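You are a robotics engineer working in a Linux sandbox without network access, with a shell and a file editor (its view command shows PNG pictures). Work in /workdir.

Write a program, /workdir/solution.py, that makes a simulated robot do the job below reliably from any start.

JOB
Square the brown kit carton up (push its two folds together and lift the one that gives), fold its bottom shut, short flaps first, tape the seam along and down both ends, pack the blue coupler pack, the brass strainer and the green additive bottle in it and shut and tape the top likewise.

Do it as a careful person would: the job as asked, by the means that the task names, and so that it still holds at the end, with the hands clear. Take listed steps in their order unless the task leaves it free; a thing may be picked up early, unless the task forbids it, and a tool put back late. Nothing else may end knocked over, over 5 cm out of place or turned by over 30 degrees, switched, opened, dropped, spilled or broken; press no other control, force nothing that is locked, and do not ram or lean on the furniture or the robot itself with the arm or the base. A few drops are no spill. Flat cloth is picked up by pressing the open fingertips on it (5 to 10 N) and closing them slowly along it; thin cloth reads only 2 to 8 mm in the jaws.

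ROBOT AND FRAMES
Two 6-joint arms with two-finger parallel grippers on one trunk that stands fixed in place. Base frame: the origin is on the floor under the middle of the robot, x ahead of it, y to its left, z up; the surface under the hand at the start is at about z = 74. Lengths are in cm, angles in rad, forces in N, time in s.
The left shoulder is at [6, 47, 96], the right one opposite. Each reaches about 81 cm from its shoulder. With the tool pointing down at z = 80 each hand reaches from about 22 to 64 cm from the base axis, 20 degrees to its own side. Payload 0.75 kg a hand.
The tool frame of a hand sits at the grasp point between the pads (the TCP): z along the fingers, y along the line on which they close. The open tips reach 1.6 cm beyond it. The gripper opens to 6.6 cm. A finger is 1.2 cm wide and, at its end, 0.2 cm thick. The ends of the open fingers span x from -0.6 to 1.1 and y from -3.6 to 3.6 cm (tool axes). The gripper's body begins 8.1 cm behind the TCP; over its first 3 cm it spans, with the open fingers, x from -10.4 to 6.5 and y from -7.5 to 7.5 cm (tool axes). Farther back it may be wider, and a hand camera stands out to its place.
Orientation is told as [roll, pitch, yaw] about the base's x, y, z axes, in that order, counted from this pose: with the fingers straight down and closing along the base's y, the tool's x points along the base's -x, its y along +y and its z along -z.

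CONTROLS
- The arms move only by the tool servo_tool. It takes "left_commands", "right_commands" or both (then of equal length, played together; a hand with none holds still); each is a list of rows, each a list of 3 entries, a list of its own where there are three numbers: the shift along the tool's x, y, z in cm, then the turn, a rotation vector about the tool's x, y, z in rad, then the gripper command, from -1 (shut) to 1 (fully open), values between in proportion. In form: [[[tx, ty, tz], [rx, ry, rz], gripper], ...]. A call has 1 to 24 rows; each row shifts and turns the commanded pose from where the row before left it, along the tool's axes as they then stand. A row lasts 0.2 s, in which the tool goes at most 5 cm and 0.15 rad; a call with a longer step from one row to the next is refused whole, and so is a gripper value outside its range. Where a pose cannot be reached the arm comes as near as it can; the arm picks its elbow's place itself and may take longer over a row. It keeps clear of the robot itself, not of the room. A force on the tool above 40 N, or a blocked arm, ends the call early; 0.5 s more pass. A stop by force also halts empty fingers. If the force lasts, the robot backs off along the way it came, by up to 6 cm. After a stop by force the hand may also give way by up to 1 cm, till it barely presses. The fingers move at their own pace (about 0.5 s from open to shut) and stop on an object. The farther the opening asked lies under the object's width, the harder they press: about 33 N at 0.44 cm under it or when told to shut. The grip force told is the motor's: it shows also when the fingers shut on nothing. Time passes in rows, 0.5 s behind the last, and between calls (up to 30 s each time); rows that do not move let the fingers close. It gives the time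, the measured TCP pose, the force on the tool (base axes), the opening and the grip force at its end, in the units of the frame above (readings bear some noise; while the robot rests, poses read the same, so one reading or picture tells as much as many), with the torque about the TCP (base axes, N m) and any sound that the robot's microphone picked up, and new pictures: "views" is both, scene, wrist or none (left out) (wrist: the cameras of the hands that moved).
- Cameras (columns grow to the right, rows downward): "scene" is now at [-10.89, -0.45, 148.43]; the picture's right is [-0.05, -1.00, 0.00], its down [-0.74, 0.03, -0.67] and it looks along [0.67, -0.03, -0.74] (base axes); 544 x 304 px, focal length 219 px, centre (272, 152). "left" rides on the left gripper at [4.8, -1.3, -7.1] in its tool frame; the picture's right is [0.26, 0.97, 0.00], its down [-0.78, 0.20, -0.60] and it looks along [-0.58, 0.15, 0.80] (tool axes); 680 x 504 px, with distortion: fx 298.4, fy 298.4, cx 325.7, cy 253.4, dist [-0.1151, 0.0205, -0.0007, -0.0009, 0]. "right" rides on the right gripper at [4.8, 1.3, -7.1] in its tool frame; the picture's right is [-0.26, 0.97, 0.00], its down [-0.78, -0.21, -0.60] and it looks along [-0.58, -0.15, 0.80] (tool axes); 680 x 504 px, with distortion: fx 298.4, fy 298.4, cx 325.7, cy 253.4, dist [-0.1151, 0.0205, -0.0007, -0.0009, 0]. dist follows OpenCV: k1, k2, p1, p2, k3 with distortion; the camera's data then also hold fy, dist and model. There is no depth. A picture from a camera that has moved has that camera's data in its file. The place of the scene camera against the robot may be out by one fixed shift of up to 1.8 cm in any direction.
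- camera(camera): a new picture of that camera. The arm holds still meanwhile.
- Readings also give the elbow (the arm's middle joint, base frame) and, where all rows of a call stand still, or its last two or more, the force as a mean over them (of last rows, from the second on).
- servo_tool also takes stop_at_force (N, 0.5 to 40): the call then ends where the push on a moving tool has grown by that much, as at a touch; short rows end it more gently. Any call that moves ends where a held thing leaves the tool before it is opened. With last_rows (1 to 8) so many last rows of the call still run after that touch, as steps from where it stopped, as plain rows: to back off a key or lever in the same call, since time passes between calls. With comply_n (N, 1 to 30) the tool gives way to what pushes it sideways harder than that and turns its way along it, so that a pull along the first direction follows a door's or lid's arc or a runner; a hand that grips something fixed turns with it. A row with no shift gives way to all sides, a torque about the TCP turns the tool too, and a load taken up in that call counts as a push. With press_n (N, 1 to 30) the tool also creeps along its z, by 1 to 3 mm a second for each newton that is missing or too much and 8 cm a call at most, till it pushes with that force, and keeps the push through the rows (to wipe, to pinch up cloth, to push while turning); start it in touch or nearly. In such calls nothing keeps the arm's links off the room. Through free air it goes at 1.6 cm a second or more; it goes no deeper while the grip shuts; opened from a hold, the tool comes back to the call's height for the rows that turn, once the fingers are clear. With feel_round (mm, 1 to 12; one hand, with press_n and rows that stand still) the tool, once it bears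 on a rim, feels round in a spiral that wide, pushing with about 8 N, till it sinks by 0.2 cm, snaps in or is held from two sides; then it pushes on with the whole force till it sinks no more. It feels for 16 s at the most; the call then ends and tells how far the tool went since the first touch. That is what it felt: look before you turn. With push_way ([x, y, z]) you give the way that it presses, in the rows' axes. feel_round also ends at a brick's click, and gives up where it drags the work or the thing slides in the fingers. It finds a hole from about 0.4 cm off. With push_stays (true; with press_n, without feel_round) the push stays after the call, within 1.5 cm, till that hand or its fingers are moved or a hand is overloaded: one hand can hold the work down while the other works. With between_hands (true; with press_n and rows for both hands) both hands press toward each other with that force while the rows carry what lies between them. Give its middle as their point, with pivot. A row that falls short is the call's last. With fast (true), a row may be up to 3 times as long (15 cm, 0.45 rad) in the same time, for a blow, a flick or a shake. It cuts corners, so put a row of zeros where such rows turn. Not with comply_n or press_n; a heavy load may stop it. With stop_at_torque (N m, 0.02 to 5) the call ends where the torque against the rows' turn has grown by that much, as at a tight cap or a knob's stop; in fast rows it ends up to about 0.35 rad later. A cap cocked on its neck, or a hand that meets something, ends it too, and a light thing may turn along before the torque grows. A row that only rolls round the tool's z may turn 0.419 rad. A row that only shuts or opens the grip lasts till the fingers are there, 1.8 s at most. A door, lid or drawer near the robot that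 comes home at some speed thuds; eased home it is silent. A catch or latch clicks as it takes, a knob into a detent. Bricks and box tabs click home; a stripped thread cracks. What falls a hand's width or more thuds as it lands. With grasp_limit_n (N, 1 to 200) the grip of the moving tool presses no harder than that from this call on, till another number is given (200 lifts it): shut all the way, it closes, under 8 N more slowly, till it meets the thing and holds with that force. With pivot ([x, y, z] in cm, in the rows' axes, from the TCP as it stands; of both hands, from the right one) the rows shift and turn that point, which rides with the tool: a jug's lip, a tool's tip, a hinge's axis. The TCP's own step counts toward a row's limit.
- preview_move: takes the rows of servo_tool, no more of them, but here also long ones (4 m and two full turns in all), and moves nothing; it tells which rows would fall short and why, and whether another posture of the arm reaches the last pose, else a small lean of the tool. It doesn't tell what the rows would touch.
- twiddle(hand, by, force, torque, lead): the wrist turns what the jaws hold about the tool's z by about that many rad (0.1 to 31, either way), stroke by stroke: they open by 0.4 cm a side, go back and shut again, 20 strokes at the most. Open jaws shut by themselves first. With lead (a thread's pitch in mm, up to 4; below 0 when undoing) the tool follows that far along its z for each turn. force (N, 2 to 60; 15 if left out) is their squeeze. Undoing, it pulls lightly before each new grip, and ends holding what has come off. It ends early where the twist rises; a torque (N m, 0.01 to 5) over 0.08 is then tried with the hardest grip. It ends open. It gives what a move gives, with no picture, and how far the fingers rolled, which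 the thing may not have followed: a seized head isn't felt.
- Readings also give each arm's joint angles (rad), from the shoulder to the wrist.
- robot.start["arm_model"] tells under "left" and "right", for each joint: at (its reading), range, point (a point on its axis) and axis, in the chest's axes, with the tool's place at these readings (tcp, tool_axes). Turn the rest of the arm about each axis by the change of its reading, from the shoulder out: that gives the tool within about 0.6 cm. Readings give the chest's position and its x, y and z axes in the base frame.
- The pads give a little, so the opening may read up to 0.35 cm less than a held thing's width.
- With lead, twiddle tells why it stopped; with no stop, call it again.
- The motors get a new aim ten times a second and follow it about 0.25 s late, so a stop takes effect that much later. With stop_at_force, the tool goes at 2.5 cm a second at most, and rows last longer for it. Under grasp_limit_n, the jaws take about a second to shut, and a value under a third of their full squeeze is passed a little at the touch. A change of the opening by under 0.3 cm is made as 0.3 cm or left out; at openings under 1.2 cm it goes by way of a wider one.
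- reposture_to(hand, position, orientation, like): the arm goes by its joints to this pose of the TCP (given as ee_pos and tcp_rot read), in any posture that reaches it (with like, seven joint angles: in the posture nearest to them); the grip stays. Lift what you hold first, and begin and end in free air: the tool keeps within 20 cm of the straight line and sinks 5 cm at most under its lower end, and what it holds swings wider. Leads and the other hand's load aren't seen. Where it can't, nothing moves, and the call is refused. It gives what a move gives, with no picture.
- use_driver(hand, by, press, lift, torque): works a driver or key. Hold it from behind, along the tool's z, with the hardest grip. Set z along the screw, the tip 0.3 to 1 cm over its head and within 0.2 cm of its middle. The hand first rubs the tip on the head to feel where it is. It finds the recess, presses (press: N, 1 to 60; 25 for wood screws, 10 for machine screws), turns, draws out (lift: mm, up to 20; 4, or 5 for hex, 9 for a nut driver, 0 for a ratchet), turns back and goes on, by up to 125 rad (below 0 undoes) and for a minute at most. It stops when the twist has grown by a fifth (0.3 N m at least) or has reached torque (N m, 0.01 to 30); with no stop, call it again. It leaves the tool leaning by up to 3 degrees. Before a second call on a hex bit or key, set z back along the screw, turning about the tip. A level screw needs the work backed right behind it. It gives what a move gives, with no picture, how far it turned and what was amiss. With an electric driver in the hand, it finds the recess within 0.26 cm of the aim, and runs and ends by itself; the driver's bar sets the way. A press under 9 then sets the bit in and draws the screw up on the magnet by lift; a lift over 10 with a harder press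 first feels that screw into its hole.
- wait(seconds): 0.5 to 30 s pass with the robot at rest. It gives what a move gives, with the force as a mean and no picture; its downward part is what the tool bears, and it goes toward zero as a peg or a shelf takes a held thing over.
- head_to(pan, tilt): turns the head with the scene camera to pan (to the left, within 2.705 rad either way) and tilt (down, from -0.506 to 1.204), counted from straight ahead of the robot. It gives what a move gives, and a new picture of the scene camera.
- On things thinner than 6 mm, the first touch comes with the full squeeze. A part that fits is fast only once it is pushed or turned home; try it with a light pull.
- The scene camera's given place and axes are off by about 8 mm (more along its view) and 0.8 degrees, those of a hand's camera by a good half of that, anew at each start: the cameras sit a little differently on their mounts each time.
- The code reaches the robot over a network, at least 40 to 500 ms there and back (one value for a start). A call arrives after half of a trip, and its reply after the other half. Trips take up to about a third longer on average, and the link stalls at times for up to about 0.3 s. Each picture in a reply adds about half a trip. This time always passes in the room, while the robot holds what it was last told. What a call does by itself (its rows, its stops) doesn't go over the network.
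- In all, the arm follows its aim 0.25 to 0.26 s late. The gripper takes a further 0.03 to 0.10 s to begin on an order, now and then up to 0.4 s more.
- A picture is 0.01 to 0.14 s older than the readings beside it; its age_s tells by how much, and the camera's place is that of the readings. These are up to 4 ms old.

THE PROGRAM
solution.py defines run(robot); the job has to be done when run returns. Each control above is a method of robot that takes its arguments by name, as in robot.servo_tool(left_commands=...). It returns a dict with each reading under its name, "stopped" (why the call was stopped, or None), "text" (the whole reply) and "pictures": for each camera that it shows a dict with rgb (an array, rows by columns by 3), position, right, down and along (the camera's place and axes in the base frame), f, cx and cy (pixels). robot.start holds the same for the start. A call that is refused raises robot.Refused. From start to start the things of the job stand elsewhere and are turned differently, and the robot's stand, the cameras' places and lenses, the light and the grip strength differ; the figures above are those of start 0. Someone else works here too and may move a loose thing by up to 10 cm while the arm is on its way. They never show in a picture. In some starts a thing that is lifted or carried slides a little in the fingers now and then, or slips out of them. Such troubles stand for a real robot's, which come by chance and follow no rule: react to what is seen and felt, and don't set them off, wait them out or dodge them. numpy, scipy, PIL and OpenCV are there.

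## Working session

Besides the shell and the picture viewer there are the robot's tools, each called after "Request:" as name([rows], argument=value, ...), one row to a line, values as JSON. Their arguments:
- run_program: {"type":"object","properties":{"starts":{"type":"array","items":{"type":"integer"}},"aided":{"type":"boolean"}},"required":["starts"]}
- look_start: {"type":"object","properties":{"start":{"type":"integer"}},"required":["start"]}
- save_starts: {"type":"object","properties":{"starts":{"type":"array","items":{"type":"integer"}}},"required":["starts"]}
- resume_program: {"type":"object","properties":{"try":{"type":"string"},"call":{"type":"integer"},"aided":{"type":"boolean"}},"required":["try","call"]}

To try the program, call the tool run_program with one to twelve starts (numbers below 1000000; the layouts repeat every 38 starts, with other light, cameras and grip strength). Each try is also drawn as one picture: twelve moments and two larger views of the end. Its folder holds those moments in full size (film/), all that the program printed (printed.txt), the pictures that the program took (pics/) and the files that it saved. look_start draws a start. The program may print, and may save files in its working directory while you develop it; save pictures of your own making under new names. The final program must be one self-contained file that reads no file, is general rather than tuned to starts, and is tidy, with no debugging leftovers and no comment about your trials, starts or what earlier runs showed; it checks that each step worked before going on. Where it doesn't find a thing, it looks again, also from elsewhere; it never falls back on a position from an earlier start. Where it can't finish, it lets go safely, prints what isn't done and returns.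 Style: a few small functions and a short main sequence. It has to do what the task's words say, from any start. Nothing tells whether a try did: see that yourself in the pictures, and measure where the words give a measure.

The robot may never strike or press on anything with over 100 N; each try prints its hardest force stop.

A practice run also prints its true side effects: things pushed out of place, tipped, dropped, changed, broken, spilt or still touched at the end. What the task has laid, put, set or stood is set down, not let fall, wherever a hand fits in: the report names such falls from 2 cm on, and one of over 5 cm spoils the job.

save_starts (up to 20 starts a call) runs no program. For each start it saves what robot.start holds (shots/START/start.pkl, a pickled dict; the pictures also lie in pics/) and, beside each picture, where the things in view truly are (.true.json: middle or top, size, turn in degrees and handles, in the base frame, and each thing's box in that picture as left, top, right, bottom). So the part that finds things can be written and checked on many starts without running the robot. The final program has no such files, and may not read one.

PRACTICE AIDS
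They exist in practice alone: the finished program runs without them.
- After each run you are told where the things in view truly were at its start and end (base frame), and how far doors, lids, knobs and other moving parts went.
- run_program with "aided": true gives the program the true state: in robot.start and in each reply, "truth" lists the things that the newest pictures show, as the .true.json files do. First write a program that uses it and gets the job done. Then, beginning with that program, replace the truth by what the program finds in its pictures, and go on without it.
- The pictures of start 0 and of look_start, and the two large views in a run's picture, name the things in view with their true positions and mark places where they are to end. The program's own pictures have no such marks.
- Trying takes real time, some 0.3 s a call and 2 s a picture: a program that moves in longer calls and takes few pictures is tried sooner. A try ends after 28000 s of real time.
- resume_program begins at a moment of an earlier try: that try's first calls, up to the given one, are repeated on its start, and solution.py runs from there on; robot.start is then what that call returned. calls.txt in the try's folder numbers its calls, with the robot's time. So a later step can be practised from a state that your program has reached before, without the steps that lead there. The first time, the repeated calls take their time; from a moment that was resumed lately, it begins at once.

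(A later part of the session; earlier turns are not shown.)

```bash
cd /workdir && cat dev/job.py
```

```text
# ---------------------------------------------------------------- the steps of the job

SEAM = (38.2, -5.5, -0.47)
PACKING = {PACK: ((5.2, -1.3, 1.6), QUARTER, -0.33),
           STRAINER: ((-3.5, -3.2, 1.3), 0, 0.2),
           BOTTLE: ((-1.2, 3.0, 0.6), QUARTER, 0)}
HINGE = {upended: 18.35, upright: 10.9}


def see(rig, *forms, bend=0.03):
    """Measure the carton anew, in its last form or the likeliest of those given; gives its frame on the table."""
    view = rig.look('scene')
    for span in (13, 28):
        share, measures, shape = max(((*locate(view, shape, np.r_[rig.carton[:3], angles], bend, span), shape)
                                      for shape, angles in forms or [(rig.shape, rig.carton[3:])]), key=lambda fit: fit[0])
        if share > 0.6:
            break
    if share < 0.45:
        raise Stuck('the carton is not seen as it should be')
    U = on_table(*measures[:3])
    corners = np.vstack([carry(inv(U) @ T, block(*zip(-half, half))) for T, half in zip(*shape(measures))])
    rig.shape, rig.carton, rig.tall = shape, measures, (U, np.abs(corners).max(0))
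    return U


def approach(rig, ways):
    """Take both hands to where their ways round the carton begin, till it is still seen in its place."""
    for _ in range(3):
        before = on_table(*rig.carton[:3])
        rig.travel(**{h: ways(h, before) for h in SIDE})
        U = see(rig)
        if np.abs(U - before).max() < 1.5:
            return U
    raise Stuck('the carton does not stay in its place')


def both(stops):
    return {h: stops(h) for h in SIDE}


def work_line(rig):
    """The y at which the flat carton leaves the right hand room beside the tape gun."""
    return max(0, rig.home[1, 3] + 46)


def make_room(rig):
    """Stand the three things in a row on the left, out of the arms' way."""
    for _ in range(7):
        rig.travel(left=REST, right=REST)
        if rig.home is None:
            rig.home = search(rig, GUN)
        view, row = rig.look('scene'), work_line(rig) + 36
        rig.kit = {t: seen.frame if seen else search(rig, t) for t in KIT for seen in [find_thing(view, t)]}
        waiting = [t for t in KIT if rig.kit[t][1, 3] < row - 3]
        if not waiting:
            return
        thing = max(waiting, key=lambda t: rig.kit[t][1, 3] - 0.3 * rig.kit[t][0, 3])
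        taken = [T[0, 3] for t, T in rig.kit.items() if t not in waiting]
        spots = [(0.004 * abs(x - rig.kit[thing][0, 3]) + 0.3 * off ** 2, on_table(x, row, yaw + off + QUARTER * (thing is PACK)))
                 for x in (35, 46, 57) if all(abs(x - other) > 5.5 for other in taken) for yaw in (0, np.pi) for off in (0, -0.7, 0.7)]
        transfer(rig, thing, spots, [])
    raise Stuck('the things do not stay out of the way')


def lay_ready(rig):
    """Slide the flat carton to where both hands reach its folds, aiming ever farther past that where the arm gives."""
    goal = np.array([41, work_line(rig), -QUARTER])
    press = tips([15, 0, 0.9], -Z, -Y)
    for past in (0, 1, 1.5, 2, 2):
        rig.travel(left=REST, right=REST)
        rig.carton = find_flat(rig.look('scene'))
        F = see(rig, (tube, [FLAT]), bend=0.01)
        short = goal - rig.carton[:3]
        if (np.abs(short) < [2, 1.5, 0.1]).all():
            return
        lead = past * np.clip(short, [-1, -1, -0.12], [1, 1, 0.12])
        drag(rig, 'right', eased('right', F @ press), on_table(*(goal + lead)) @ press)
    raise Stuck('the flat carton does not slide into place')


def prod(hand, F, u, z, lean):
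    """A shut hand with its tips at a fold of the lying carton, leaning in by so many degrees."""
    return F @ tool([u, 0, z], [SIDE[hand] * np.tan(np.radians(lean)), 0, -1], -X) @ frame(-TIP)


def inward(U, force):
    return both(lambda h: SIDE[h] * force * U[:3, 0])


def break_open(rig):
    """Push the flat carton's two folds together and lift the right one; gives the frame of the wall that lies."""
    def tip(hand):
        return carry(inv(F), rig.tip(hand))
    fold = {'left': -11.9, 'right': 27.3}
    F = approach(rig, lambda h, F: [prod(h, F, fold[h], 8, 35), prod(h, F, fold[h], 0, 35)])
    rig.move(speed=10, **both(lambda h: [prod(h, F, fold[h], z, 35) for z in (4, 1.2)]))
    rig.move(speed=2, rest=1, **both(lambda h: prod(h, F, fold[h], -0.3, 35)))
    low, high = tip('left')[2] + 0.15, tip('right')[2] + 0.62
    rig.move(speed=2, right=prod('right', F, fold['right'], high, 35))
    rig.trim('right', within=0.1)
    u = tip('left')[0] + 0.2
    rig.move(speed=2, right=prod('right', F, u + 36.8, high, 35))
    stop, push = prod('left', F, u, low, 35), inward(F, 24)
    rig.move(speed=0.25, left=stop, right=prod('right', F, u + 36.8, high, 35), push={**push, 'left': push['left'] - 3 * Z})
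    rig.move(speed=1, rest=1, left=stop, right=prod('right', F, u + 36.8, high + 1.1, 35))
    return F @ frame((u + 11.3) * X)


def at_fold(hand, F, angle, radius=14.85):
    """A hand at its fold while the end walls stand at an angle in degrees; from 50 on the carton slides to the right."""
    a, slid = np.radians(angle), np.interp(angle, [50, 110], [0, 8])
    if hand == 'right':
        return prod(hand, F, 11 + slid + radius * np.cos(a), 0.3 + radius * np.sin(a), np.interp(angle, [10, 40, 90, 130], [36, 61, 45, 25]))
    z = np.interp(angle, [45, 70, 105], [0, 1.05, 3.75])
    u = np.interp(angle, [10, 50], [-10.8, -11.4]) + slid + z / np.tan(a)
    return prod(hand, F, u, 0.45 + z, np.interp(angle, [10, 60, 105], [36, 38, 63]))


def catch_folds(rig, angle):
    """Set the hands to the folds of a carton that stands partly open; gives the frame that it has slid from."""
    back = frame(-np.interp(angle, [50, 110], [0, 8]) * X)
    F = approach(rig, lambda h, F: [frame([0, 4 * SIDE[h], 7]) @ at_fold(h, F @ back, angle)]) @ back
    rig.move(speed=6, **both(lambda h: [frame(gap * SIDE[h] * Y) @ at_fold(h, F, angle) for gap in (2, 0)]))
    return F


def raise_walls(rig, F, start):
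    """Swing the end walls up from an angle in degrees, and on past square so that they spring back to it."""
    for end, force in ((14, 20), (25, 12), (40, 6), (60, 3), (110, 0.5)):
        if end > start:
            angles, start = np.linspace(start, end, 6)[1:], end
            rig.move(speed=5, push=inward(F, force), **both(lambda h: [at_fold(h, F, a) for a in angles]))
            if end < 100 and (rig.lag('right') - rig.lag('left')) @ F[:3, 0] > 1.5:
                raise Stuck('the fold does not give')
    rig.move(left=[prod('left', F, -16, 8, 63), prod('left', F, -22, 16, 45)], push=inward(F, 0))
    rig.move(speed=5, rest=3, push=inward(F, 0), right=[at_fold('right', F, a) for a in (120, 130, 140, 149)])
    rig.move(speed=7, right=[at_fold('right', F @ frame(np.interp(a, [50, 110], [8, 0]) * X), a, 15.4 if a > 60 else 20)
                             for a in range(140, 59, -10)])
    rig.move(right=prod('right', F, 31, 18, 45))
    rig.carton = place_of(F @ frame(8 * X))


def square_up(rig):
    angle = np.degrees(rig.carton[3]) if rig.shape else 0
    if angle < 12:
        lay_ready(rig)
    rig.grip.update(left=-1, right=-1)
    if angle < 73:
        raise_walls(rig, break_open(rig) if angle < 12 else catch_folds(rig, angle), max(angle, 7))
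    see(rig, (tube, [1.45]), bend=0.3)
    if abs(rig.carton[3] - QUARTER) > 0.3:
        raise Stuck('the carton does not stay square')


def carry_between(rig, clasp, way, force, speed):
    """Press both hands on opposite walls, take the carton along a way of frames, and let go."""
    def push(T, force):
        return both(lambda h: force * clasp(h, T, 0)[:3, 2])
    rig.move(speed=9, **both(lambda h: [clasp(h, way[0], 3), clasp(h, way[0], 0)]))
    rig.move(speed=0.3, push=push(way[0], force), **both(lambda h: clasp(h, way[0], -0.1)))
    for T in way[1:]:
        rig.move(speed=speed, push=push(T, force), **both(lambda h: clasp(h, T, -0.1)))
    rig.move(speed=4, push=push(T, 0), **both(lambda h: clasp(h, T, 1.5)))
    rig.move(**both(lambda h: [frame(2 * Z) @ clasp(h, T, 4), frame((TABLE + 25 - T[2, 3]) * Z) @ clasp(h, T, 6)]))


def stand_up(rig):
    """Lift the squared carton by its end walls and stand it bottom up."""
    def clasp(hand, T, gap):
        return T @ tips([-SIDE[hand] * (11.36 + gap), -1.3, 0], SIDE[hand] * X, -Z)

    def way():
        start = lying(*rig.carton)
        turning = [frame(np.r_[start[:2, 3], TABLE + z], start[:3, :3] @ turn(X, -QUARTER * share))
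                   for share, z in ((0, 13), (0.1, 16.5), (0.3, 17.5), (0.5, 18), (0.75, 17.5), (1, 15))]
        end = on_table(*goal) @ frame(15 * Z, turn(X, np.pi))
        return [start] + turning + [blend(turning[-1], end, 0.5), end, frame(-1.8 * Z) @ end]
    if rig.shape is upended:
        return
    goal = (40.5, -7, -1.08)
    rig.grip.update(left=1, right=1)
    approach(rig, lambda h, _: [frame(6 * Z) @ clasp(h, way()[0], 5)] + [clasp(h, T, 0) for T in way()])
    carry_between(rig, clasp, way(), 9.5, 8)
    rig.carton = np.array(goal)
    see(rig, (upended, OPEN))


def fold_short(rig):
    """Fold both short flaps in, pinch their creases so that they stay, and slide the carton to where it is taped."""
    def straddle(hand, U, x, z, lean=0.0):
        s = -SIDE[hand]
        return eased(hand, U @ tips([s * x, 0, HINGE[rig.shape] + z], [-s * lean, 0, -1], -s * Y), 59.5)
    rig.grip.update(left=1, right=1)
    goal = on_table(*SEAM)
    U = approach(rig, lambda h, U: [straddle(h, U, 18, 9, 0.2), straddle(h, U, 11, 0), straddle(h, goal, 11, 0)])
    rig.move(speed=10, **both(lambda h: straddle(h, U, 17.5, 4.8, 0.2)))
    rig.move(speed=5, **both(lambda h: [straddle(h, U, 13, 4.6, 0.2), straddle(h, U, 10.6, 3, 0.15)]))
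    for force in (4, 7, 10):
        down = both(lambda h: [straddle(h, U, 10.3, 0, 0.05), straddle(h, U, 11, -1.9)])
        rig.move(speed=5, rest=1, push=both(lambda h: -force * Z), **down)
        rig.jaws(left=0.9, right=0.9)
        if all(rig.width(h) < 1.6 and rig.tip(h)[2] < TABLE + HINGE[rig.shape] - 1.2 for h in SIDE):
            break
        rig.jaws(left=6.6, right=6.6)
    else:
        raise Stuck('the short flaps do not fold in')
    rig.push = both(lambda h: 0 * Z)
    for share, z in ((0.1, -1.5), (0.4, -1.5), (0.7, -1.5), (1, -1.5), (1, -1.9)):
        rig.move(tries=3, speed=8, **both(lambda h: straddle(h, blend(U, goal, share), 11, z)))
    rig.jaws(left=6.6, right=6.6)
    rig.move(speed=10, **both(lambda h: [straddle(h, goal, 10.5, 2), straddle(h, goal, 11, 10)]))
    rig.carton[:3], rig.carton[3::2] = SEAM, QUARTER


def fold_long(rig):
    """Fold both long flaps shut and leave the left hand holding them down."""
    def behind(hand, U, angle, out=0.0):
        s, a = SIDE[hand], np.radians(angle)
        lean = np.radians(np.interp(angle, [-55, 0, 90], [82, 55, 45 - 9 * s]))
        radius = 5.9 if hand == 'left' else np.interp(angle, [35, 80, 90], [6.2, 5.9, 5.3])
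        tip = [-3.5, s * (7.68 + out), HINGE[rig.shape] + 0.35] + turn(X, s * a) @ [0, s * 0.5, radius]
        return U @ tips(tip, [0, -s * np.sin(lean), -np.cos(lean)], -Z)
    first = min(np.degrees(rig.carton[4::2].min()), 0) - 12
    rig.grip.update(left=1, right=1)
    U = approach(rig, lambda h, U: [frame(4 * Z) @ behind(h, U, first, 4), behind(h, U, 90)])
    if astray(rig):
        raise Stuck('the carton is not where it can be taped')
    rig.move(speed=9, **both(lambda h: [behind(h, U, first, 3)] + [behind(h, U, a) for a in np.linspace(first, -3, 4)]))
    for angles in ((10, 20, 35), (50, 70, 80, 90)):
        push = both(lambda h: -4 * SIDE[h] * U[:3, :3] @ turn(X, SIDE[h] * np.radians(angles[-1]))[:, 1])
        rig.move(speed=4, push=push, **both(lambda h: [behind(h, U, a) for a in angles]))
        if min(rig.lag(h) @ unit(push[h]) for h in SIDE) < -1.2:
            raise Stuck('the long flaps do not fold in')
    pivot = carry(U, [-0.2, 1.78, HINGE[rig.shape] + 0.5])
    swing = [frame(pivot, turn(Z, yaw) @ turn(U[:3, 1], rock)) @ frame(-pivot) @ behind('left', U, 90)
             for yaw, rock in ((0, 0.15), (0.55, 0.15), (0.55, 0))]
    rig.move(speed=4, rest=1, left=swing)
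    rig.move(left=swing[-1], push={'left': -13 * Z})
    rig.move(right=[frame(2 * Z) @ behind('right', U, 90), frame(8 * Z) @ behind('right', U, 90, 12)], push={'right': 0 * Z})
    see(rig, (rig.shape, SHUT))
    if astray(rig) or rig.lag('left')[2] < -0.8:
        raise Stuck('the long flaps slipped from under the hands')


def carry_by_sides(rig, way):
    """Take the standing carton by its long walls along a way that is reckoned from its frame."""
    def clasp(hand, T, gap):
        return T @ tips([0, SIDE[hand] * (7.86 + gap), -1.6], -SIDE[hand] * Y, Z + SIDE[hand] * X)
    rig.grip.update(left=1, right=1)
    U = approach(rig, lambda h, U: [frame(6 * Z) @ clasp(h, way(U)[0], 5)] + [clasp(h, T, 0) for T in way(U)])
    carry_between(rig, clasp, way(U), 10, 6)


def astray(rig):
    """Whether the carton stands too far from where both arms have room to tape it."""
    return (np.abs(rig.carton[:3] - SEAM) > [2.8, 2.8, 0.17]).any()


def bring_back(rig):
    """Lift the carton back to where it is taped."""
    middle = frame(13.15 * Z) if rig.shape is upended else frame(5.8 * Z, turn(Y, np.pi))
    carry_by_sides(rig, lambda U: [blend(U, on_table(*SEAM), share) @ frame(z * Z) @ middle
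                                   for share, z in ((0, 0), (0, 2), (1, 2), (1, 0))])
    rig.carton[:3] = SEAM


def turn_over(rig):
    """Lift the carton and stand it on its taped bottom."""
    def way(U):
        return [blend(U, on_table(*goal), share) @ frame([2.5 * np.sin(np.pi * share), 0, z], turn(Y, np.pi * share)) for share, z in (
            (0, 13.15), (0, 15), (0.1, 17.5), (0.25, 19), (0.4, 19), (0.55, 16), (0.7, 14.5), (0.85, 12.5), (1, 8), (1, 5.8))]
    goal = (37.5, -2, -0.37)
    if rig.shape is not upright:
        carry_by_sides(rig, way)
        rig.carton = np.array(goal)
        see(rig, (upright, OPEN))


def spread_flaps(rig):
    """Bend the long top flaps outward so that a hand fits into the carton."""
    def over(hand, U, y, z, lean=33):
        s = SIDE[hand]
        return U @ tips([0, s * y, HINGE[upright] + 0.4 + z], [0, -s * np.tan(np.radians(lean)), -1], [0, s, -1])

    def on_flap(hand, U, angle):
        _, y, z = turn(X, -np.radians(angle)) @ [0, -0.6, 5]
        return over(hand, U, 7.68 + y, z, max(12 + angle / 2, 33))
    U = approach(rig, lambda h, U: [over(h, U, 13, 12), over(h, U, 5.8, 9), on_flap(h, U, 100)])
    rig.move(speed=8, **both(lambda h: [over(h, U, 5.8, 9), over(h, U, 5.8, 6), over(h, U, 8.5, 5)]))
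    rig.move(speed=6, rest=1, **both(lambda h: [on_flap(h, U, a) for a in (50, 65, 85, 104)]))
    rig.move(speed=9, **both(lambda h: [on_flap(h, U, 75), on_flap(h, U, 45), over(h, U, 8, 7), over(h, U, 14, 14)]))
    see(rig, (upright, SPREAD), bend=0.3)
    if rig.carton[4::2].max() > -0.6:
        raise Stuck('the top flaps do not stay spread')


def unpacked(rig, U):
    """Look over the table and into the carton; gives the things that are not in it."""
    def inside(T):
        return (np.abs(carry(inv(U), T[:3, 3])) < [11, 7.5, 10]).all()
    scene = rig.look('scene')
    rig.grip['left'] = 1
    rig.travel(views='wrist', left=[gaze('left', carry(U, [1, 0.5, 33]), carry(U, 4 * X), -2.75)])
    for thing in KIT:
        seen = find_thing(rig.views()[0], thing, level=TABLE + 0.7)
        seen = seen if seen and inside(seen.frame) else best_sighting(rig, [scene], thing)
        if seen and seen.misfit < 0.25:
            rig.kit[thing] = seen.frame
    return [thing for thing in KIT if not inside(rig.kit[thing])]


def pack(rig):
    """Set the three things into the carton, the tall one in the middle where the short flaps pass it."""
    for _ in range(6):
        rig.travel(left=REST, right=REST)
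        U = see(rig, bend=0.1)
        waiting = unpacked(rig, U)
        if not waiting:
            return
        point, yaw, lean = PACKING[waiting[0]]
        walls = [(T @ frame(-2 * Y), half + [0.5, 3.1 if half[0] < 9 else 2, 0])
                 for k, (T, half) in enumerate(zip(*upright(rig.carton))) if k % 3 != 1]
        spots = [(0.6 * abs(off) + 0.2 * np.linalg.norm(shift), U @ frame(point + shift, turn(Y, lean) @ turn(Z, yaw + half + off)))
                 for half in (0, np.pi) for off in (0, QUARTER) for shift in block((-0.6, 0, 0.6), (-0.7, 0, 0.7), [0])]
        transfer(rig, waiting[0], spots, walls)
    raise Stuck('the things do not stay in the carton')
```

```bash
cd /workdir && cat dev/tape.py dev/main.py dev/dbg.py
```

```text
# ---------------------------------------------------------------- taping

ROLLER = np.array([13.75, -5.1, 0])
RED_EDGES = np.array([[x, y, 1.4 * s, 0, 0, s] for x in np.linspace(-14.5, -11, 4) for y, s in ((-2.5, -1), (-0.9, 1))]
                     + [[-15.2, -0.8, z, -0.8, 0.6, 0] for z in (-0.6, 0, 0.6)]
                     + [[3.3 + 3.6 * c, 0.85 + 3.6 * s, 2.65, 1.8 * c, 1.8 * s, 0] for c, s in COMPASS.T[::2]])


def handle(tilt=0.68, twist=0.0):
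    """The tool frame on the tape gun's handle, in the gun's frame."""
    return frame([-4.9, -1.65, -0.9], turn(X, twist)) @ tool(0, [np.sin(tilt), 0, -np.cos(tilt)], -Y)


def over_gun(rig, G):
    """Joint vector over a gun that lies at G, and the grasp on it, twisted a little where the wrist is at its end."""
    for twist in (0, 0.03, -0.03, 0.06, -0.06, 0.1, -0.1):
        way = [frame(7.5 * Z) @ G @ handle(0.86, twist), G @ handle(twist=twist)]
        joints = np.array([rig.solve('right', T, (postures('right', T) or [REST])[0]) for T in way])
        if np.abs(joints[:, 3]).max() < 3.02 and np.ptp(joints[:, 3]) < 1.5:
            return joints[0], way[1]
    raise Stuck('the tape gun lies out of reach')


def hold(rig, H):
    """Note how the right hand holds the gun: its tool frame in the gun's frame, or None."""
    rig.held = H
    rig.load['right'] = [] if H is None else [(carry(inv(H), [3.3, 0, 0]), 4.2 * Z)]
    rig.point['right'] = TIP if H is None else carry(inv(H), ROLLER)
    rig.hull['right'] = HULL if H is None else np.vstack([HULL, carry(inv(H), block((-15.5, 4, 15.5), (-6.3, 4), (-3, 3)))])


def take_gun(rig, G):
    """Grasp the gun that lies near G by its handle, once the hand's camera sees it where it is aimed at."""
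    rig.grip['right'] = 1
    for _ in range(4):
        rig.travel(views='wrist', right=over_gun(rig, G)[0])
        seen, before = find_thing(rig.views()[0], GUN) or find_thing(rig.look('scene'), GUN), G
        if not seen:
            raise Stuck('the tape gun is not in its place')
        G = seen.frame
        if np.abs((G - before)[:2] * [8, 8, 8, 1]).max() < 1.5:
            break
    above, grasp = over_gun(rig, G)
    rig.move(speed=8, rest=1, right=[above, grasp])
    rig.trim('right')
    rig.jaws(right=3.4)
    rig.jaws(right=0)
    if not 1.6 < rig.width('right') < 2.8:
        raise Stuck('the tape gun was not grasped')
    hold(rig, handle())
    rig.move(speed=6, right=above)


def put_gun_back(rig):
    above, grasp = over_gun(rig, rig.home)
    rig.travel(speed=14, right=above)
    rig.move(speed=6, rest=1, right=frame(0.2 * Z) @ grasp)
    hold(rig, None)
    rig.jaws(right=6.6)
    rig.move(speed=12, right=above)


def tidy_gun(rig):
    """See that the gun lies where it was found, and lay it there again if it doesn't."""
    for _ in range(3):
        rig.travel(left=REST, right=REST)
        G = search(rig, GUN)
        x, y, yaw = place_of(inv(rig.home) @ G)
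        if np.hypot(x, y) < 3.5 and abs(yaw) < 0.35:
            return
        take_gun(rig, G)
        put_gun_back(rig)
    raise Stuck('the tape gun is not back in its place')


def measure_grip(rig):
    """See from the edges of its red hub and handle how the upright gun sits in the hand."""
    def fit(pitch, slid, sunk):
        H = frame([slid, 0, sunk]) @ handle(0.68 + pitch)
        inner, outer = (sample(red, view.pixels(carry(T @ inv(H), RED_EDGES[:, :3] + s * RED_EDGES[:, 3:]))) for s in (-0.45, 0.45))
        return np.nan_to_num(inner - outer).mean() - 0.03 * (abs(pitch) + 0.3 * abs(sunk) + 0.04 * abs(slid)), H
    view, T = rig.look('scene'), rig.pose('right')
    red = view.vivid * ((view.hue + 30) % 360 < 47)
    grips = block(np.linspace(-0.4, 0.4, 55), np.linspace(-3, 1.5, 19), np.linspace(-0.8, 0.8, 9))
    best, H = max(itertools.starmap(fit, grips), key=lambda found: found[0])
    if best < 0.06:
        raise Stuck('the tape gun sits badly in the hand')
    hold(rig, H)


def seam(rig):
    """The frame on the middle of the seam that is up."""
    return on_table(*rig.carton[:3]) @ frame((HINGE[rig.shape] + 0.55) * Z)


def gun_at(rig, along, z, tilt, yaw=0.0):
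    """The tool frame that has the gun's roller at a place by the seam, its handle tilted ahead by so many degrees."""
    a = np.radians(tilt)
    T = seam(rig) @ frame([along, 0, z], turn(Z, yaw)) @ tool(0, -Y, [np.cos(a), 0, np.sin(a)]) @ frame(-ROLLER) @ rig.held
    return eased('right', T, 59.8, rig.point['right'])


def roll(rig, stops, push=(0, 0, 0), speed=3.5):
    """Take the gun through its stops; gives what was heard: tape rips as it is laid and snaps as it is cut."""
    rig.move(speed=speed, rest=1, push={'right': seam(rig)[:3, :3] @ push}, right=[gun_at(rig, *stop) for stop in stops])
    return rig.heard


def lay(rig, stops, way, force, speed):
    """Roll through the stops, pressing harder wherever the tape isn't heard to take."""
    most = force + 4
    for stop in stops:
        while 'rip' not in roll(rig, [stop], force * way, speed) and force < most:
            force += 2
        if np.linalg.norm(np.cross(rig.lag('right'), seam(rig)[:3, :3] @ way)) > 1.8:
            raise Stuck('the roller is caught')


def start_strip(rig):
    """Stick the tape to the far wall and roll it up onto the seam, passing the edge without pressing."""
    shown = gun_at(rig, 16, 1, 0, yaw=-0.35)
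    rig.travel(speed=14, right=rig.solve('right', shown, postures('right', shown)[0]))
    measure_grip(rig)
    roll(rig, [(14.8, -5.3, -3)], speed=7)
    roll(rig, [(13.5, -5.3, -3)])
    lay(rig, [(12.5, z, -3) for z in (-4.5, -2.4, -0.3)], -X, 5.5, 1.5)
    roll(rig, [(13, 0.2, -3)], speed=1.5)
    roll(rig, [(12.8, 2.4, 3), (9.4, 2.4, 6)])
    lay(rig, [(9.15, 1, 8)], -Z, 7, 2)
    lay(rig, [(6.5, 1, 8), (4, 1, 8)], -Z, 7, 3.5)


def finish_strip(rig):
    """Roll on along the seam, pass the edge without pressing, and roll down the near wall."""
    lay(rig, [(-1.5, 1.1, 15), (-6.5, 1.1, 30), (-11.4, 1.1, 46)], -Z, 7, 4)
    roll(rig, [(-12.2, 1.4, 48)], speed=2)
    roll(rig, [(-13.9, 1.3, 53), (-13.9, -1.3, 60), (-13.2, -1.3, 60)])
    lay(rig, [(-12.5, -1.4, 60), (-12.5, -5.1, 60)], X, 5.5, 1.5)


def cut_strip(rig):
    """Rock the gun back onto its blade till the tape is heard to part."""
    for z, tilt in ((-5, 50), (-4.8, 43), (-4.5, 37), (-3.8, 37), (-3.5, 50), (-3.2, 38), (-3, 28)):
        clear = max(2.55 * np.cos(np.radians(tilt)) - np.sin(np.radians(tilt)) - 1.2, 0)
        if roll(rig, [(-12.5 - clear, z, tilt)], 5 * X).endswith('snap'):
            return
    raise Stuck('the tape was not cut')


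def lift_gun(rig):
    """Draw the gun off the carton: out from the wall that it is at, up, and away to the right."""
    G = inv(seam(rig)) @ rig.target('right') @ inv(rig.held)
    (along, across, z), tilt = carry(G, ROLLER), np.degrees(np.arctan2(G[0, 0], -G[2, 0]))
    if abs(across) < 10:
        along = 16 * np.sign(along) if z < 0.5 else along
        roll(rig, [(along, z + 1, tilt)])
        away = gun_at(rig, along, 21.5 - HINGE[rig.shape], min(tilt, 30))
        rig.move(speed=12, right=[away, frame([3, -32, 0]) @ away])


def tape(rig):
    """Lay a strip of tape while the left hand holds the long flaps down and makes way for the gun."""
    holding = rig.target('left')
    take_gun(rig, rig.home)
    rig.move(speed=1, push={'left': -13 * Z}, left=holding)
    see(rig)
    start_strip(rig)
    aside = seam(rig) @ tips([-1, 6.5, 0], [0, -0.75, -1], -Z)
    rig.move(speed=7, push={'left': 0 * Z}, left=[frame(2 * Z) @ rig.target('left'), frame(2 * Z) @ aside, aside])
    rig.move(rest=1, push={'left': -18 * Z}, left=aside)
    finish_strip(rig)
    cut_strip(rig)
    lift_gun(rig)
    rig.move(speed=3, push={'left': 0 * Z}, left=frame(Z) @ aside)
    rig.move(left=[frame(3 * Z) @ aside, frame([0, 8, 8]) @ aside])
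    put_gun_back(rig)


def band(view, U, points):
    """How far off the seam the tape passes each of the points; not a number where none is seen."""
    across = np.arange(-6.5, 6.51, 0.25)
    vivid = sample(view.vivid, view.pixels(carry(U, points[:, None] + across[:, None] * Y)))
    middles = across[12:-12]
    windows = np.abs(across - middles[:, None]) < 2.4
    contrast = vivid @ (windows / windows.sum(1)[:, None] - ~windows / (~windows).sum(1)[:, None]).T
    return np.where(contrast.max(1) > 0.05, middles[contrast.argmax(1)], np.nan)


def taped(rig):
    """See whether the tape covers the seam and runs down both end walls."""
    rig.travel(left=REST, right=REST)
    see(rig, bend=0.1)
    S, tail = seam(rig), block([11.4], [0], (-1.4, -3, -4.7))
    front = band(rig.look('scene'), S, np.vstack([block(np.linspace(-10.2, 10.2, 12), [0], [0]), tail * [-1, 1, 1]]))
    rig.travel(views='wrist', right=[gaze('right', carry(S, [22, -12, 15]), carry(S, [11, 0, -3]), 2.0)])
    back = band(rig.views()[0], S, tail)
    rig.travel(right=REST)
    return (np.abs(np.r_[front, back]) < 1.9).all()


def shut(rig):
    """Fold the end of the carton that is up, short flaps first, and tape it."""
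    tidy_gun(rig)
    long_flaps = rig.carton[4::2]
    if long_flaps.min() > 1.4 and taped(rig):
        return
    if long_flaps.max() < 0.35:
        fold_short(rig)
    elif astray(rig):
        bring_back(rig)
    fold_long(rig)
    tape(rig)
    tidy_gun(rig)
    if not taped(rig):
        raise Stuck('the tape does not cover the seam and both ends')


# ---------------------------------------------------------------- the job

STEPS = (('finding the carton', calibrate, ()),
         ('making room for the carton', make_room, ()),
         ('squaring it up', square_up, (tube,)),
         ('standing it bottom up', stand_up, (tube, upended)),
         ('shutting and taping its bottom', shut, (upended,)),
         ('turning it over', turn_over, (upended, upright)),
         ('spreading its top flaps', spread_flaps, (upright,)),
         ('packing the three things', pack, (upright,)),
         ('shutting and taping its top', shut, (upright,)))


def let_go(rig):
    """Lay down what the hands hold, draw them back and take them out of the way."""
    rig.anchor(*SIDE)
    careful = suppress(Stuck, rig.robot.Refused)
    for _ in range(3):
        with careful:
            if rig.held is not None and rig.width('right') > 1.5:
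                lift_gun(rig)
                put_gun_back(rig)
    hold(rig, None)
    for hand in SIDE:
        with careful:
            if rig.grip[hand] == -1 and rig.width(hand) > 1.5:
                low = frame((TABLE + 3 - rig.target(hand)[2, 3]) * Z) @ rig.target(hand)
                rig.attempt(speed=3, stop_at_force=15, **{hand: eased(hand, low)})
        with careful:
            rig.jaws(**{hand: 6.6})
            rig.move(speed=8, **{hand: eased(hand, rig.target(hand) @ frame(-7 * Z))})
    with careful:
        rig.travel(left=REST, right=REST)


def persist(rig, step, shapes):
    """Do a step; after a failure, look at the carton anew and try again."""
    for again in range(4):
        try:
            if again and rig.shape in shapes:
                see(rig, *[(shape, angles) for shape in shapes for angles in FORMS[shape]], bend=0.2)
            step(rig)
            return True
        except (Stuck, rig.robot.Refused) as trouble:
            print('Trouble: %s.' % trouble)
            let_go(rig)
    return False


def run(robot):
    rig = Rig(robot)
    for k, (_, step, shapes) in enumerate(STEPS):
        if not persist(rig, step, shapes):
            print('Not done: %s.' % ', '.join(name for name, _, _ in STEPS[k:]))
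            return
    print('The carton is packed and taped.')

def main(rig,spy):
    G=globals()
    def tap(name,say):
        f=G[name]
        def g(*a,**k):
            r=f(*a,**k); spy.notes.append((spy.n,name,say(r,*a))); return r
        G[name]=g
    spy.notes=spy.log[0]['notes']=[]
    tap('locate',lambda r,v,shape,*a:'%s %.2f %s %s'%(shape.__name__,r[0],r[1][:2],np.degrees(r[1][2:]).round()))
    tap('measure_grip',lambda r,*a:str(carry(handle()@inv(rig.held),ROLLER)-ROLLER))
    tap('band',lambda r,*a:str(r))
    tap('unpacked',lambda r,*a:str([place_of(inv(on_table(*rig.carton[:3]))@T).round(1).tolist() for t,T in rig.kit.items() if t not in r]))
    lg=let_go
    def let(rig):
        import traceback,sys; print('  at',spy.n,[f.name+':%d'%f.lineno for f in traceback.extract_tb(sys.exc_info()[2])][1:-1])
        if os.environ.get('DRYRUN') or HALT or rig.step==0: raise SystemExit
        lg(rig)
    G['let_go']=let
    for k in range(getattr(rig,'step',0),min(LAST+1,len(STEPS))):
        rig.step=k
        if k: spy.mark(); print('[%d@%d]'%(k,spy.n),end=' ')
        if not persist(rig,*STEPS[k][1:]): print('GAVE UP'); break
    else: rig.step=LAST+1; spy.mark(); print('[end@%d]'%spy.n)
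    print(*[n[2] for n in spy.notes if n[1] in('measure_grip','band')])
import os
import pickle
np.set_printoptions(suppress=True,linewidth=200,precision=2)
class Spy:
    def __init__(s,robot):
        s.r=robot; s.start=robot.start; s.Refused=robot.Refused; s.log=[dict(name='start',r=robot.start)]; s.truth={}; s.rig=None; s.n=0
        s.note(robot.start)
    def note(s,r):
        for t in r.get('truth',[]): s.truth[t['name'].replace('brown kit carton ','')]=dict(t,n=s.n)
    def __getattr__(s,name):
        def f(**kw):
            r=getattr(s.r,name)(**kw); s.n+=1; s.note(r)
            import copy
            st=None if s.rig is None else copy.deepcopy({k:({t.name:T for t,T in v.items()} if k=='kit' else getattr(v,'__name__',v)) for k,v in vars(s.rig).items() if k not in('robot','reply')})
            s.log.append(dict(name=name,kw=kw,r=r,rig=st,n=s.n))
            if r.get('stopped'): print('  STOP',s.n,r['stopped'][11:].split(';')[0])
            for k,v in r.items():
                if not any(w in k for w in ['ee_pos','tcp_rot','force','torque','grip_width','joint','elbow','chest','head','truth','pictures','text','stopped','heard','taken','stops so far']) and k!='t': print('  MSG',s.n,k,v)
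            return r
        return f
    def box(s,dx=(.5,0,0)):
        t=max((s.truth[k] for k in('left wall','back wall') if k in s.truth),key=lambda t:t['n']+.5*('back' in t['name']))
        back='back' in t['name']; a=np.radians(180-t['now'] if back else t['now']); z=-unit(t['axis']); d=np.subtract(t['pivot'],t['centre']); d=unit(d-z*(d@z))
        sl=7.5*np.array([np.cos(a),-np.sin(a),0]); piv=sl+(11 if back else -11)*X; dl=unit(piv-carton(np.eye(4),a)[0][3 if back else 0][:3,3])
        R=np.column_stack([d,np.cross(z,d),z])@np.column_stack([dl,np.cross(Z,dl),Z]).T
        return frame(t['pivot']-R@piv+dx,R)
    def mark(s): s.rig.reply=s.wait(seconds=.5)
    def save(s): pickle.dump(s.log,open('log.pkl','wb'))
    def state(s,tag=''):
        o=[]
        for k,t in s.truth.items():
            if t['n']!=s.n: continue
            if 'now' in t and (abs(t['now'])<1 or k=='back wall'): continue
            if 'now' in t: o.append(''.join(w[:2] if i==0 else w[0] for i,w in enumerate(k.split()[:2]))+'=%d'%t['now'])
            elif k=='brown kit carton' or (k=='red tape gun' and t['tilt']+abs(t['yaw']-5)>0): o.append('%s%s y%d t%d'%(k[-3:],t['centre'],t['yaw'],t['tilt']))
        r=s.rig.reply
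        print(s.n,tag,' '.join(sorted(o)),*['|%s %s e%s F%s w%.2f'%(h[0],s.rig.pose(h)[:3,3].round(1),(s.rig.pose(h)-s.rig.target(h))[:3,3].round(1),np.round(r[h+'_wrist_force']),r[h+'_grip_width']) for h in SIDE])
def run(robot):
    spy=Spy(robot); rig=Rig(spy); spy.rig=rig
    if RESUME:
        import base64; spy.n,st=pickle.loads(base64.b64decode(RESUME)); vars(rig).update(st); spy.note(robot.start); rig.kit={t:rig.kit[t.name] for t in KIT if t.name in rig.kit}
        exec(FIX)
        if isinstance(getattr(rig,'shape',0),str): rig.shape=globals()[rig.shape]
        if not isinstance(rig.tall,tuple): rig.tall=(on_table(*rig.carton[:3]),np.array([11.4,7.9,26]))
    try: main(rig,spy)
    except SystemExit: pass
    except Exception:
        import traceback; print('FAILED at',spy.n,*[l.strip()[-70:] for l in traceback.format_exc().splitlines()[3:] if 'File' in l or l[0]!=' '],sep='\n  ')
    finally: spy.save()
```

```bash
cd /workdir && ./mk -r 68.41 10 main | tail -8; ./mk main; ls runs | tail -5; df -h . | tail -1
```

```text
resume runs/068_start41 10
068_start46
068_start51
068_start54
068_start60
068_start63
/dev/vda        252G  4.1G   78G   6% /Traceback (most recent call last):
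  File "/workdir/dev/dry.py", line 46, in <module>
    g['run'](fake); print('dry done')
    ~~~~~~~~^^^^^^
  File "solution.py", line 1633, in run
    if not isinstance(rig.tall,tuple): rig.tall=(on_table(*rig.carton[:3]),np.array([11.4,7.9,26]))
                                                           ~~~~~~~~~~^^^^
TypeError: 'NoneType' object is not subscriptable
```

```bash
cd /workdir && sed -i '/if not isinstance(rig.tall,tuple)/d' dev/dbg.py && timeout 500 ./mk -r 68.41 10 main | tail -8; ./mk main
```

```text
[1@11] FAILED at
  14
  File "solution.py", line 1583, in main
  File "solution.py", line 1546, in persist
  File "solution.py", line 1011, in make_room
  File "solution.py", line 1002, in work_line
  TypeError: 'NoneType' object is not subscriptable
dry done
```

```bash
cd /workdir && cat dev/dry.py
```

```text
# usage: dry.py RUN CALL : runs solution.py on a kinematic fake robot from that moment (vision stubbed)
exec(open('/workdir/dev/off.py').read())
import copy
L=load(sys.argv[1]); n=int(sys.argv[2]); e=[e for e in L if e.get('n',0)==n][0]
pics=dict(load('53.19')[0]['r']['pictures'])
for f in L:
    if f.get('n',0)<=n: pics.update(f['r'].get('pictures',{}))
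class Fake:
    class Refused(Exception): pass
    def __init__(s):
        s.start=s.r=dict(e['r'],heard='rip snap'); s.q={h:qq(s.r,h) for h in SIDE}; s.aim=copy.deepcopy(e['rig']['aim']); s.cal=e['rig']['cal']; s.n=n; s.w=dict(left=0,right=2.17)
    def out(s,names):
        for h in SIDE:
            T=forward(h,s.q[h]); s.r[h+'_joint angles']=list(np.insert(s.q[h],2,0)); s.r[h+'_ee_pos']=list(T[:3,3]); s.r[h+'_tcp_rot']=list(Rotation.from_matrix(T[:3,:3]@DOWN).as_euler('xyz'))
        s.n+=1
        return dict(s.r,stopped=None,pictures={k:pics[k] for k in names if k in pics})
    def servo_tool(s,views='none',**k):
        for h in SIDE:
            w=set()
            for r in k.get(h+'_commands',[]):
                s.aim[h]=s.aim[h]@nudge(np.r_[r[0],r[1]]); q=inverse(h,s.aim[h],s.q[h])
                if q is None: w.add('far'); continue
                s.q[h]=q+SAG*own_weight(h,q); s.r[h+'_grip_width']=(r[2]+1)*3.3 or s.w[h]
                P=carry(true_pose(h,s.q[h],s.cal[h]),HULL[1:10])
                if P[:,2].min()<74.5: w.add('table')
                if ((P[:,0]<20)&(P[:,2]<85)).any(): w.add('plate')
                if ((q<LOW+.02)|(q>HIGH-.02)).any(): w.add('limit%s'%np.flatnonzero((q<LOW+.02)|(q>HIGH-.02)))
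            if w: print('  WARN',s.n+1,h,w)
        return s.out({'none':[],'wrist':[h for h in SIDE if h+'_commands' in k],'scene':['scene'],'both':['scene']+[h for h in SIDE if h+'_commands' in k]}[views])
    def camera(s,camera): return s.out([camera])
    def head_to(s,**k): return s.out(['scene'])
    def wait(s,**k): return s.out([])
    def reposture_to(s,hand,like,**k): s.q[hand]=np.delete(like,2); s.aim[hand]=forward(hand,s.q[hand]); return s.out([])
os.chdir('/workdir/tmp'); g={}; exec(compile(open('/workdir/solution.py').read(),'solution.py','exec'),g); fake=Fake()
R=g['Rig']; box={}
def init(s,r,_i=R.__init__): _i(s,r); box['rig']=s
R.__init__=init; R.lag=lambda s,h:np.zeros(3)
os.environ['DRYRUN']='1'; g['band']=lambda *a:np.zeros(1)
g['locate']=lambda v,shape,guess,*a,**k: (1,np.array(guess,float))
g['find_thing']=lambda v,t,*a,**k: g['Sighting'](0.1,box['rig'].home if t is g['GUN'] else box['rig'].kit.get(t),0,0)
g['measure_grip']=lambda *a:0
def hov(*a,_h=g['hover']):
    p=_h(*a); fake.w['left']=p[2]; return p
g['hover']=hov
if os.path.exists('/workdir/dev/drystubs.py'): exec(open('/workdir/dev/drystubs.py').read())
g['run'](fake); print('dry done')
```

```bash
cd /workdir && ./mk main
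```

```text
(no output)
```

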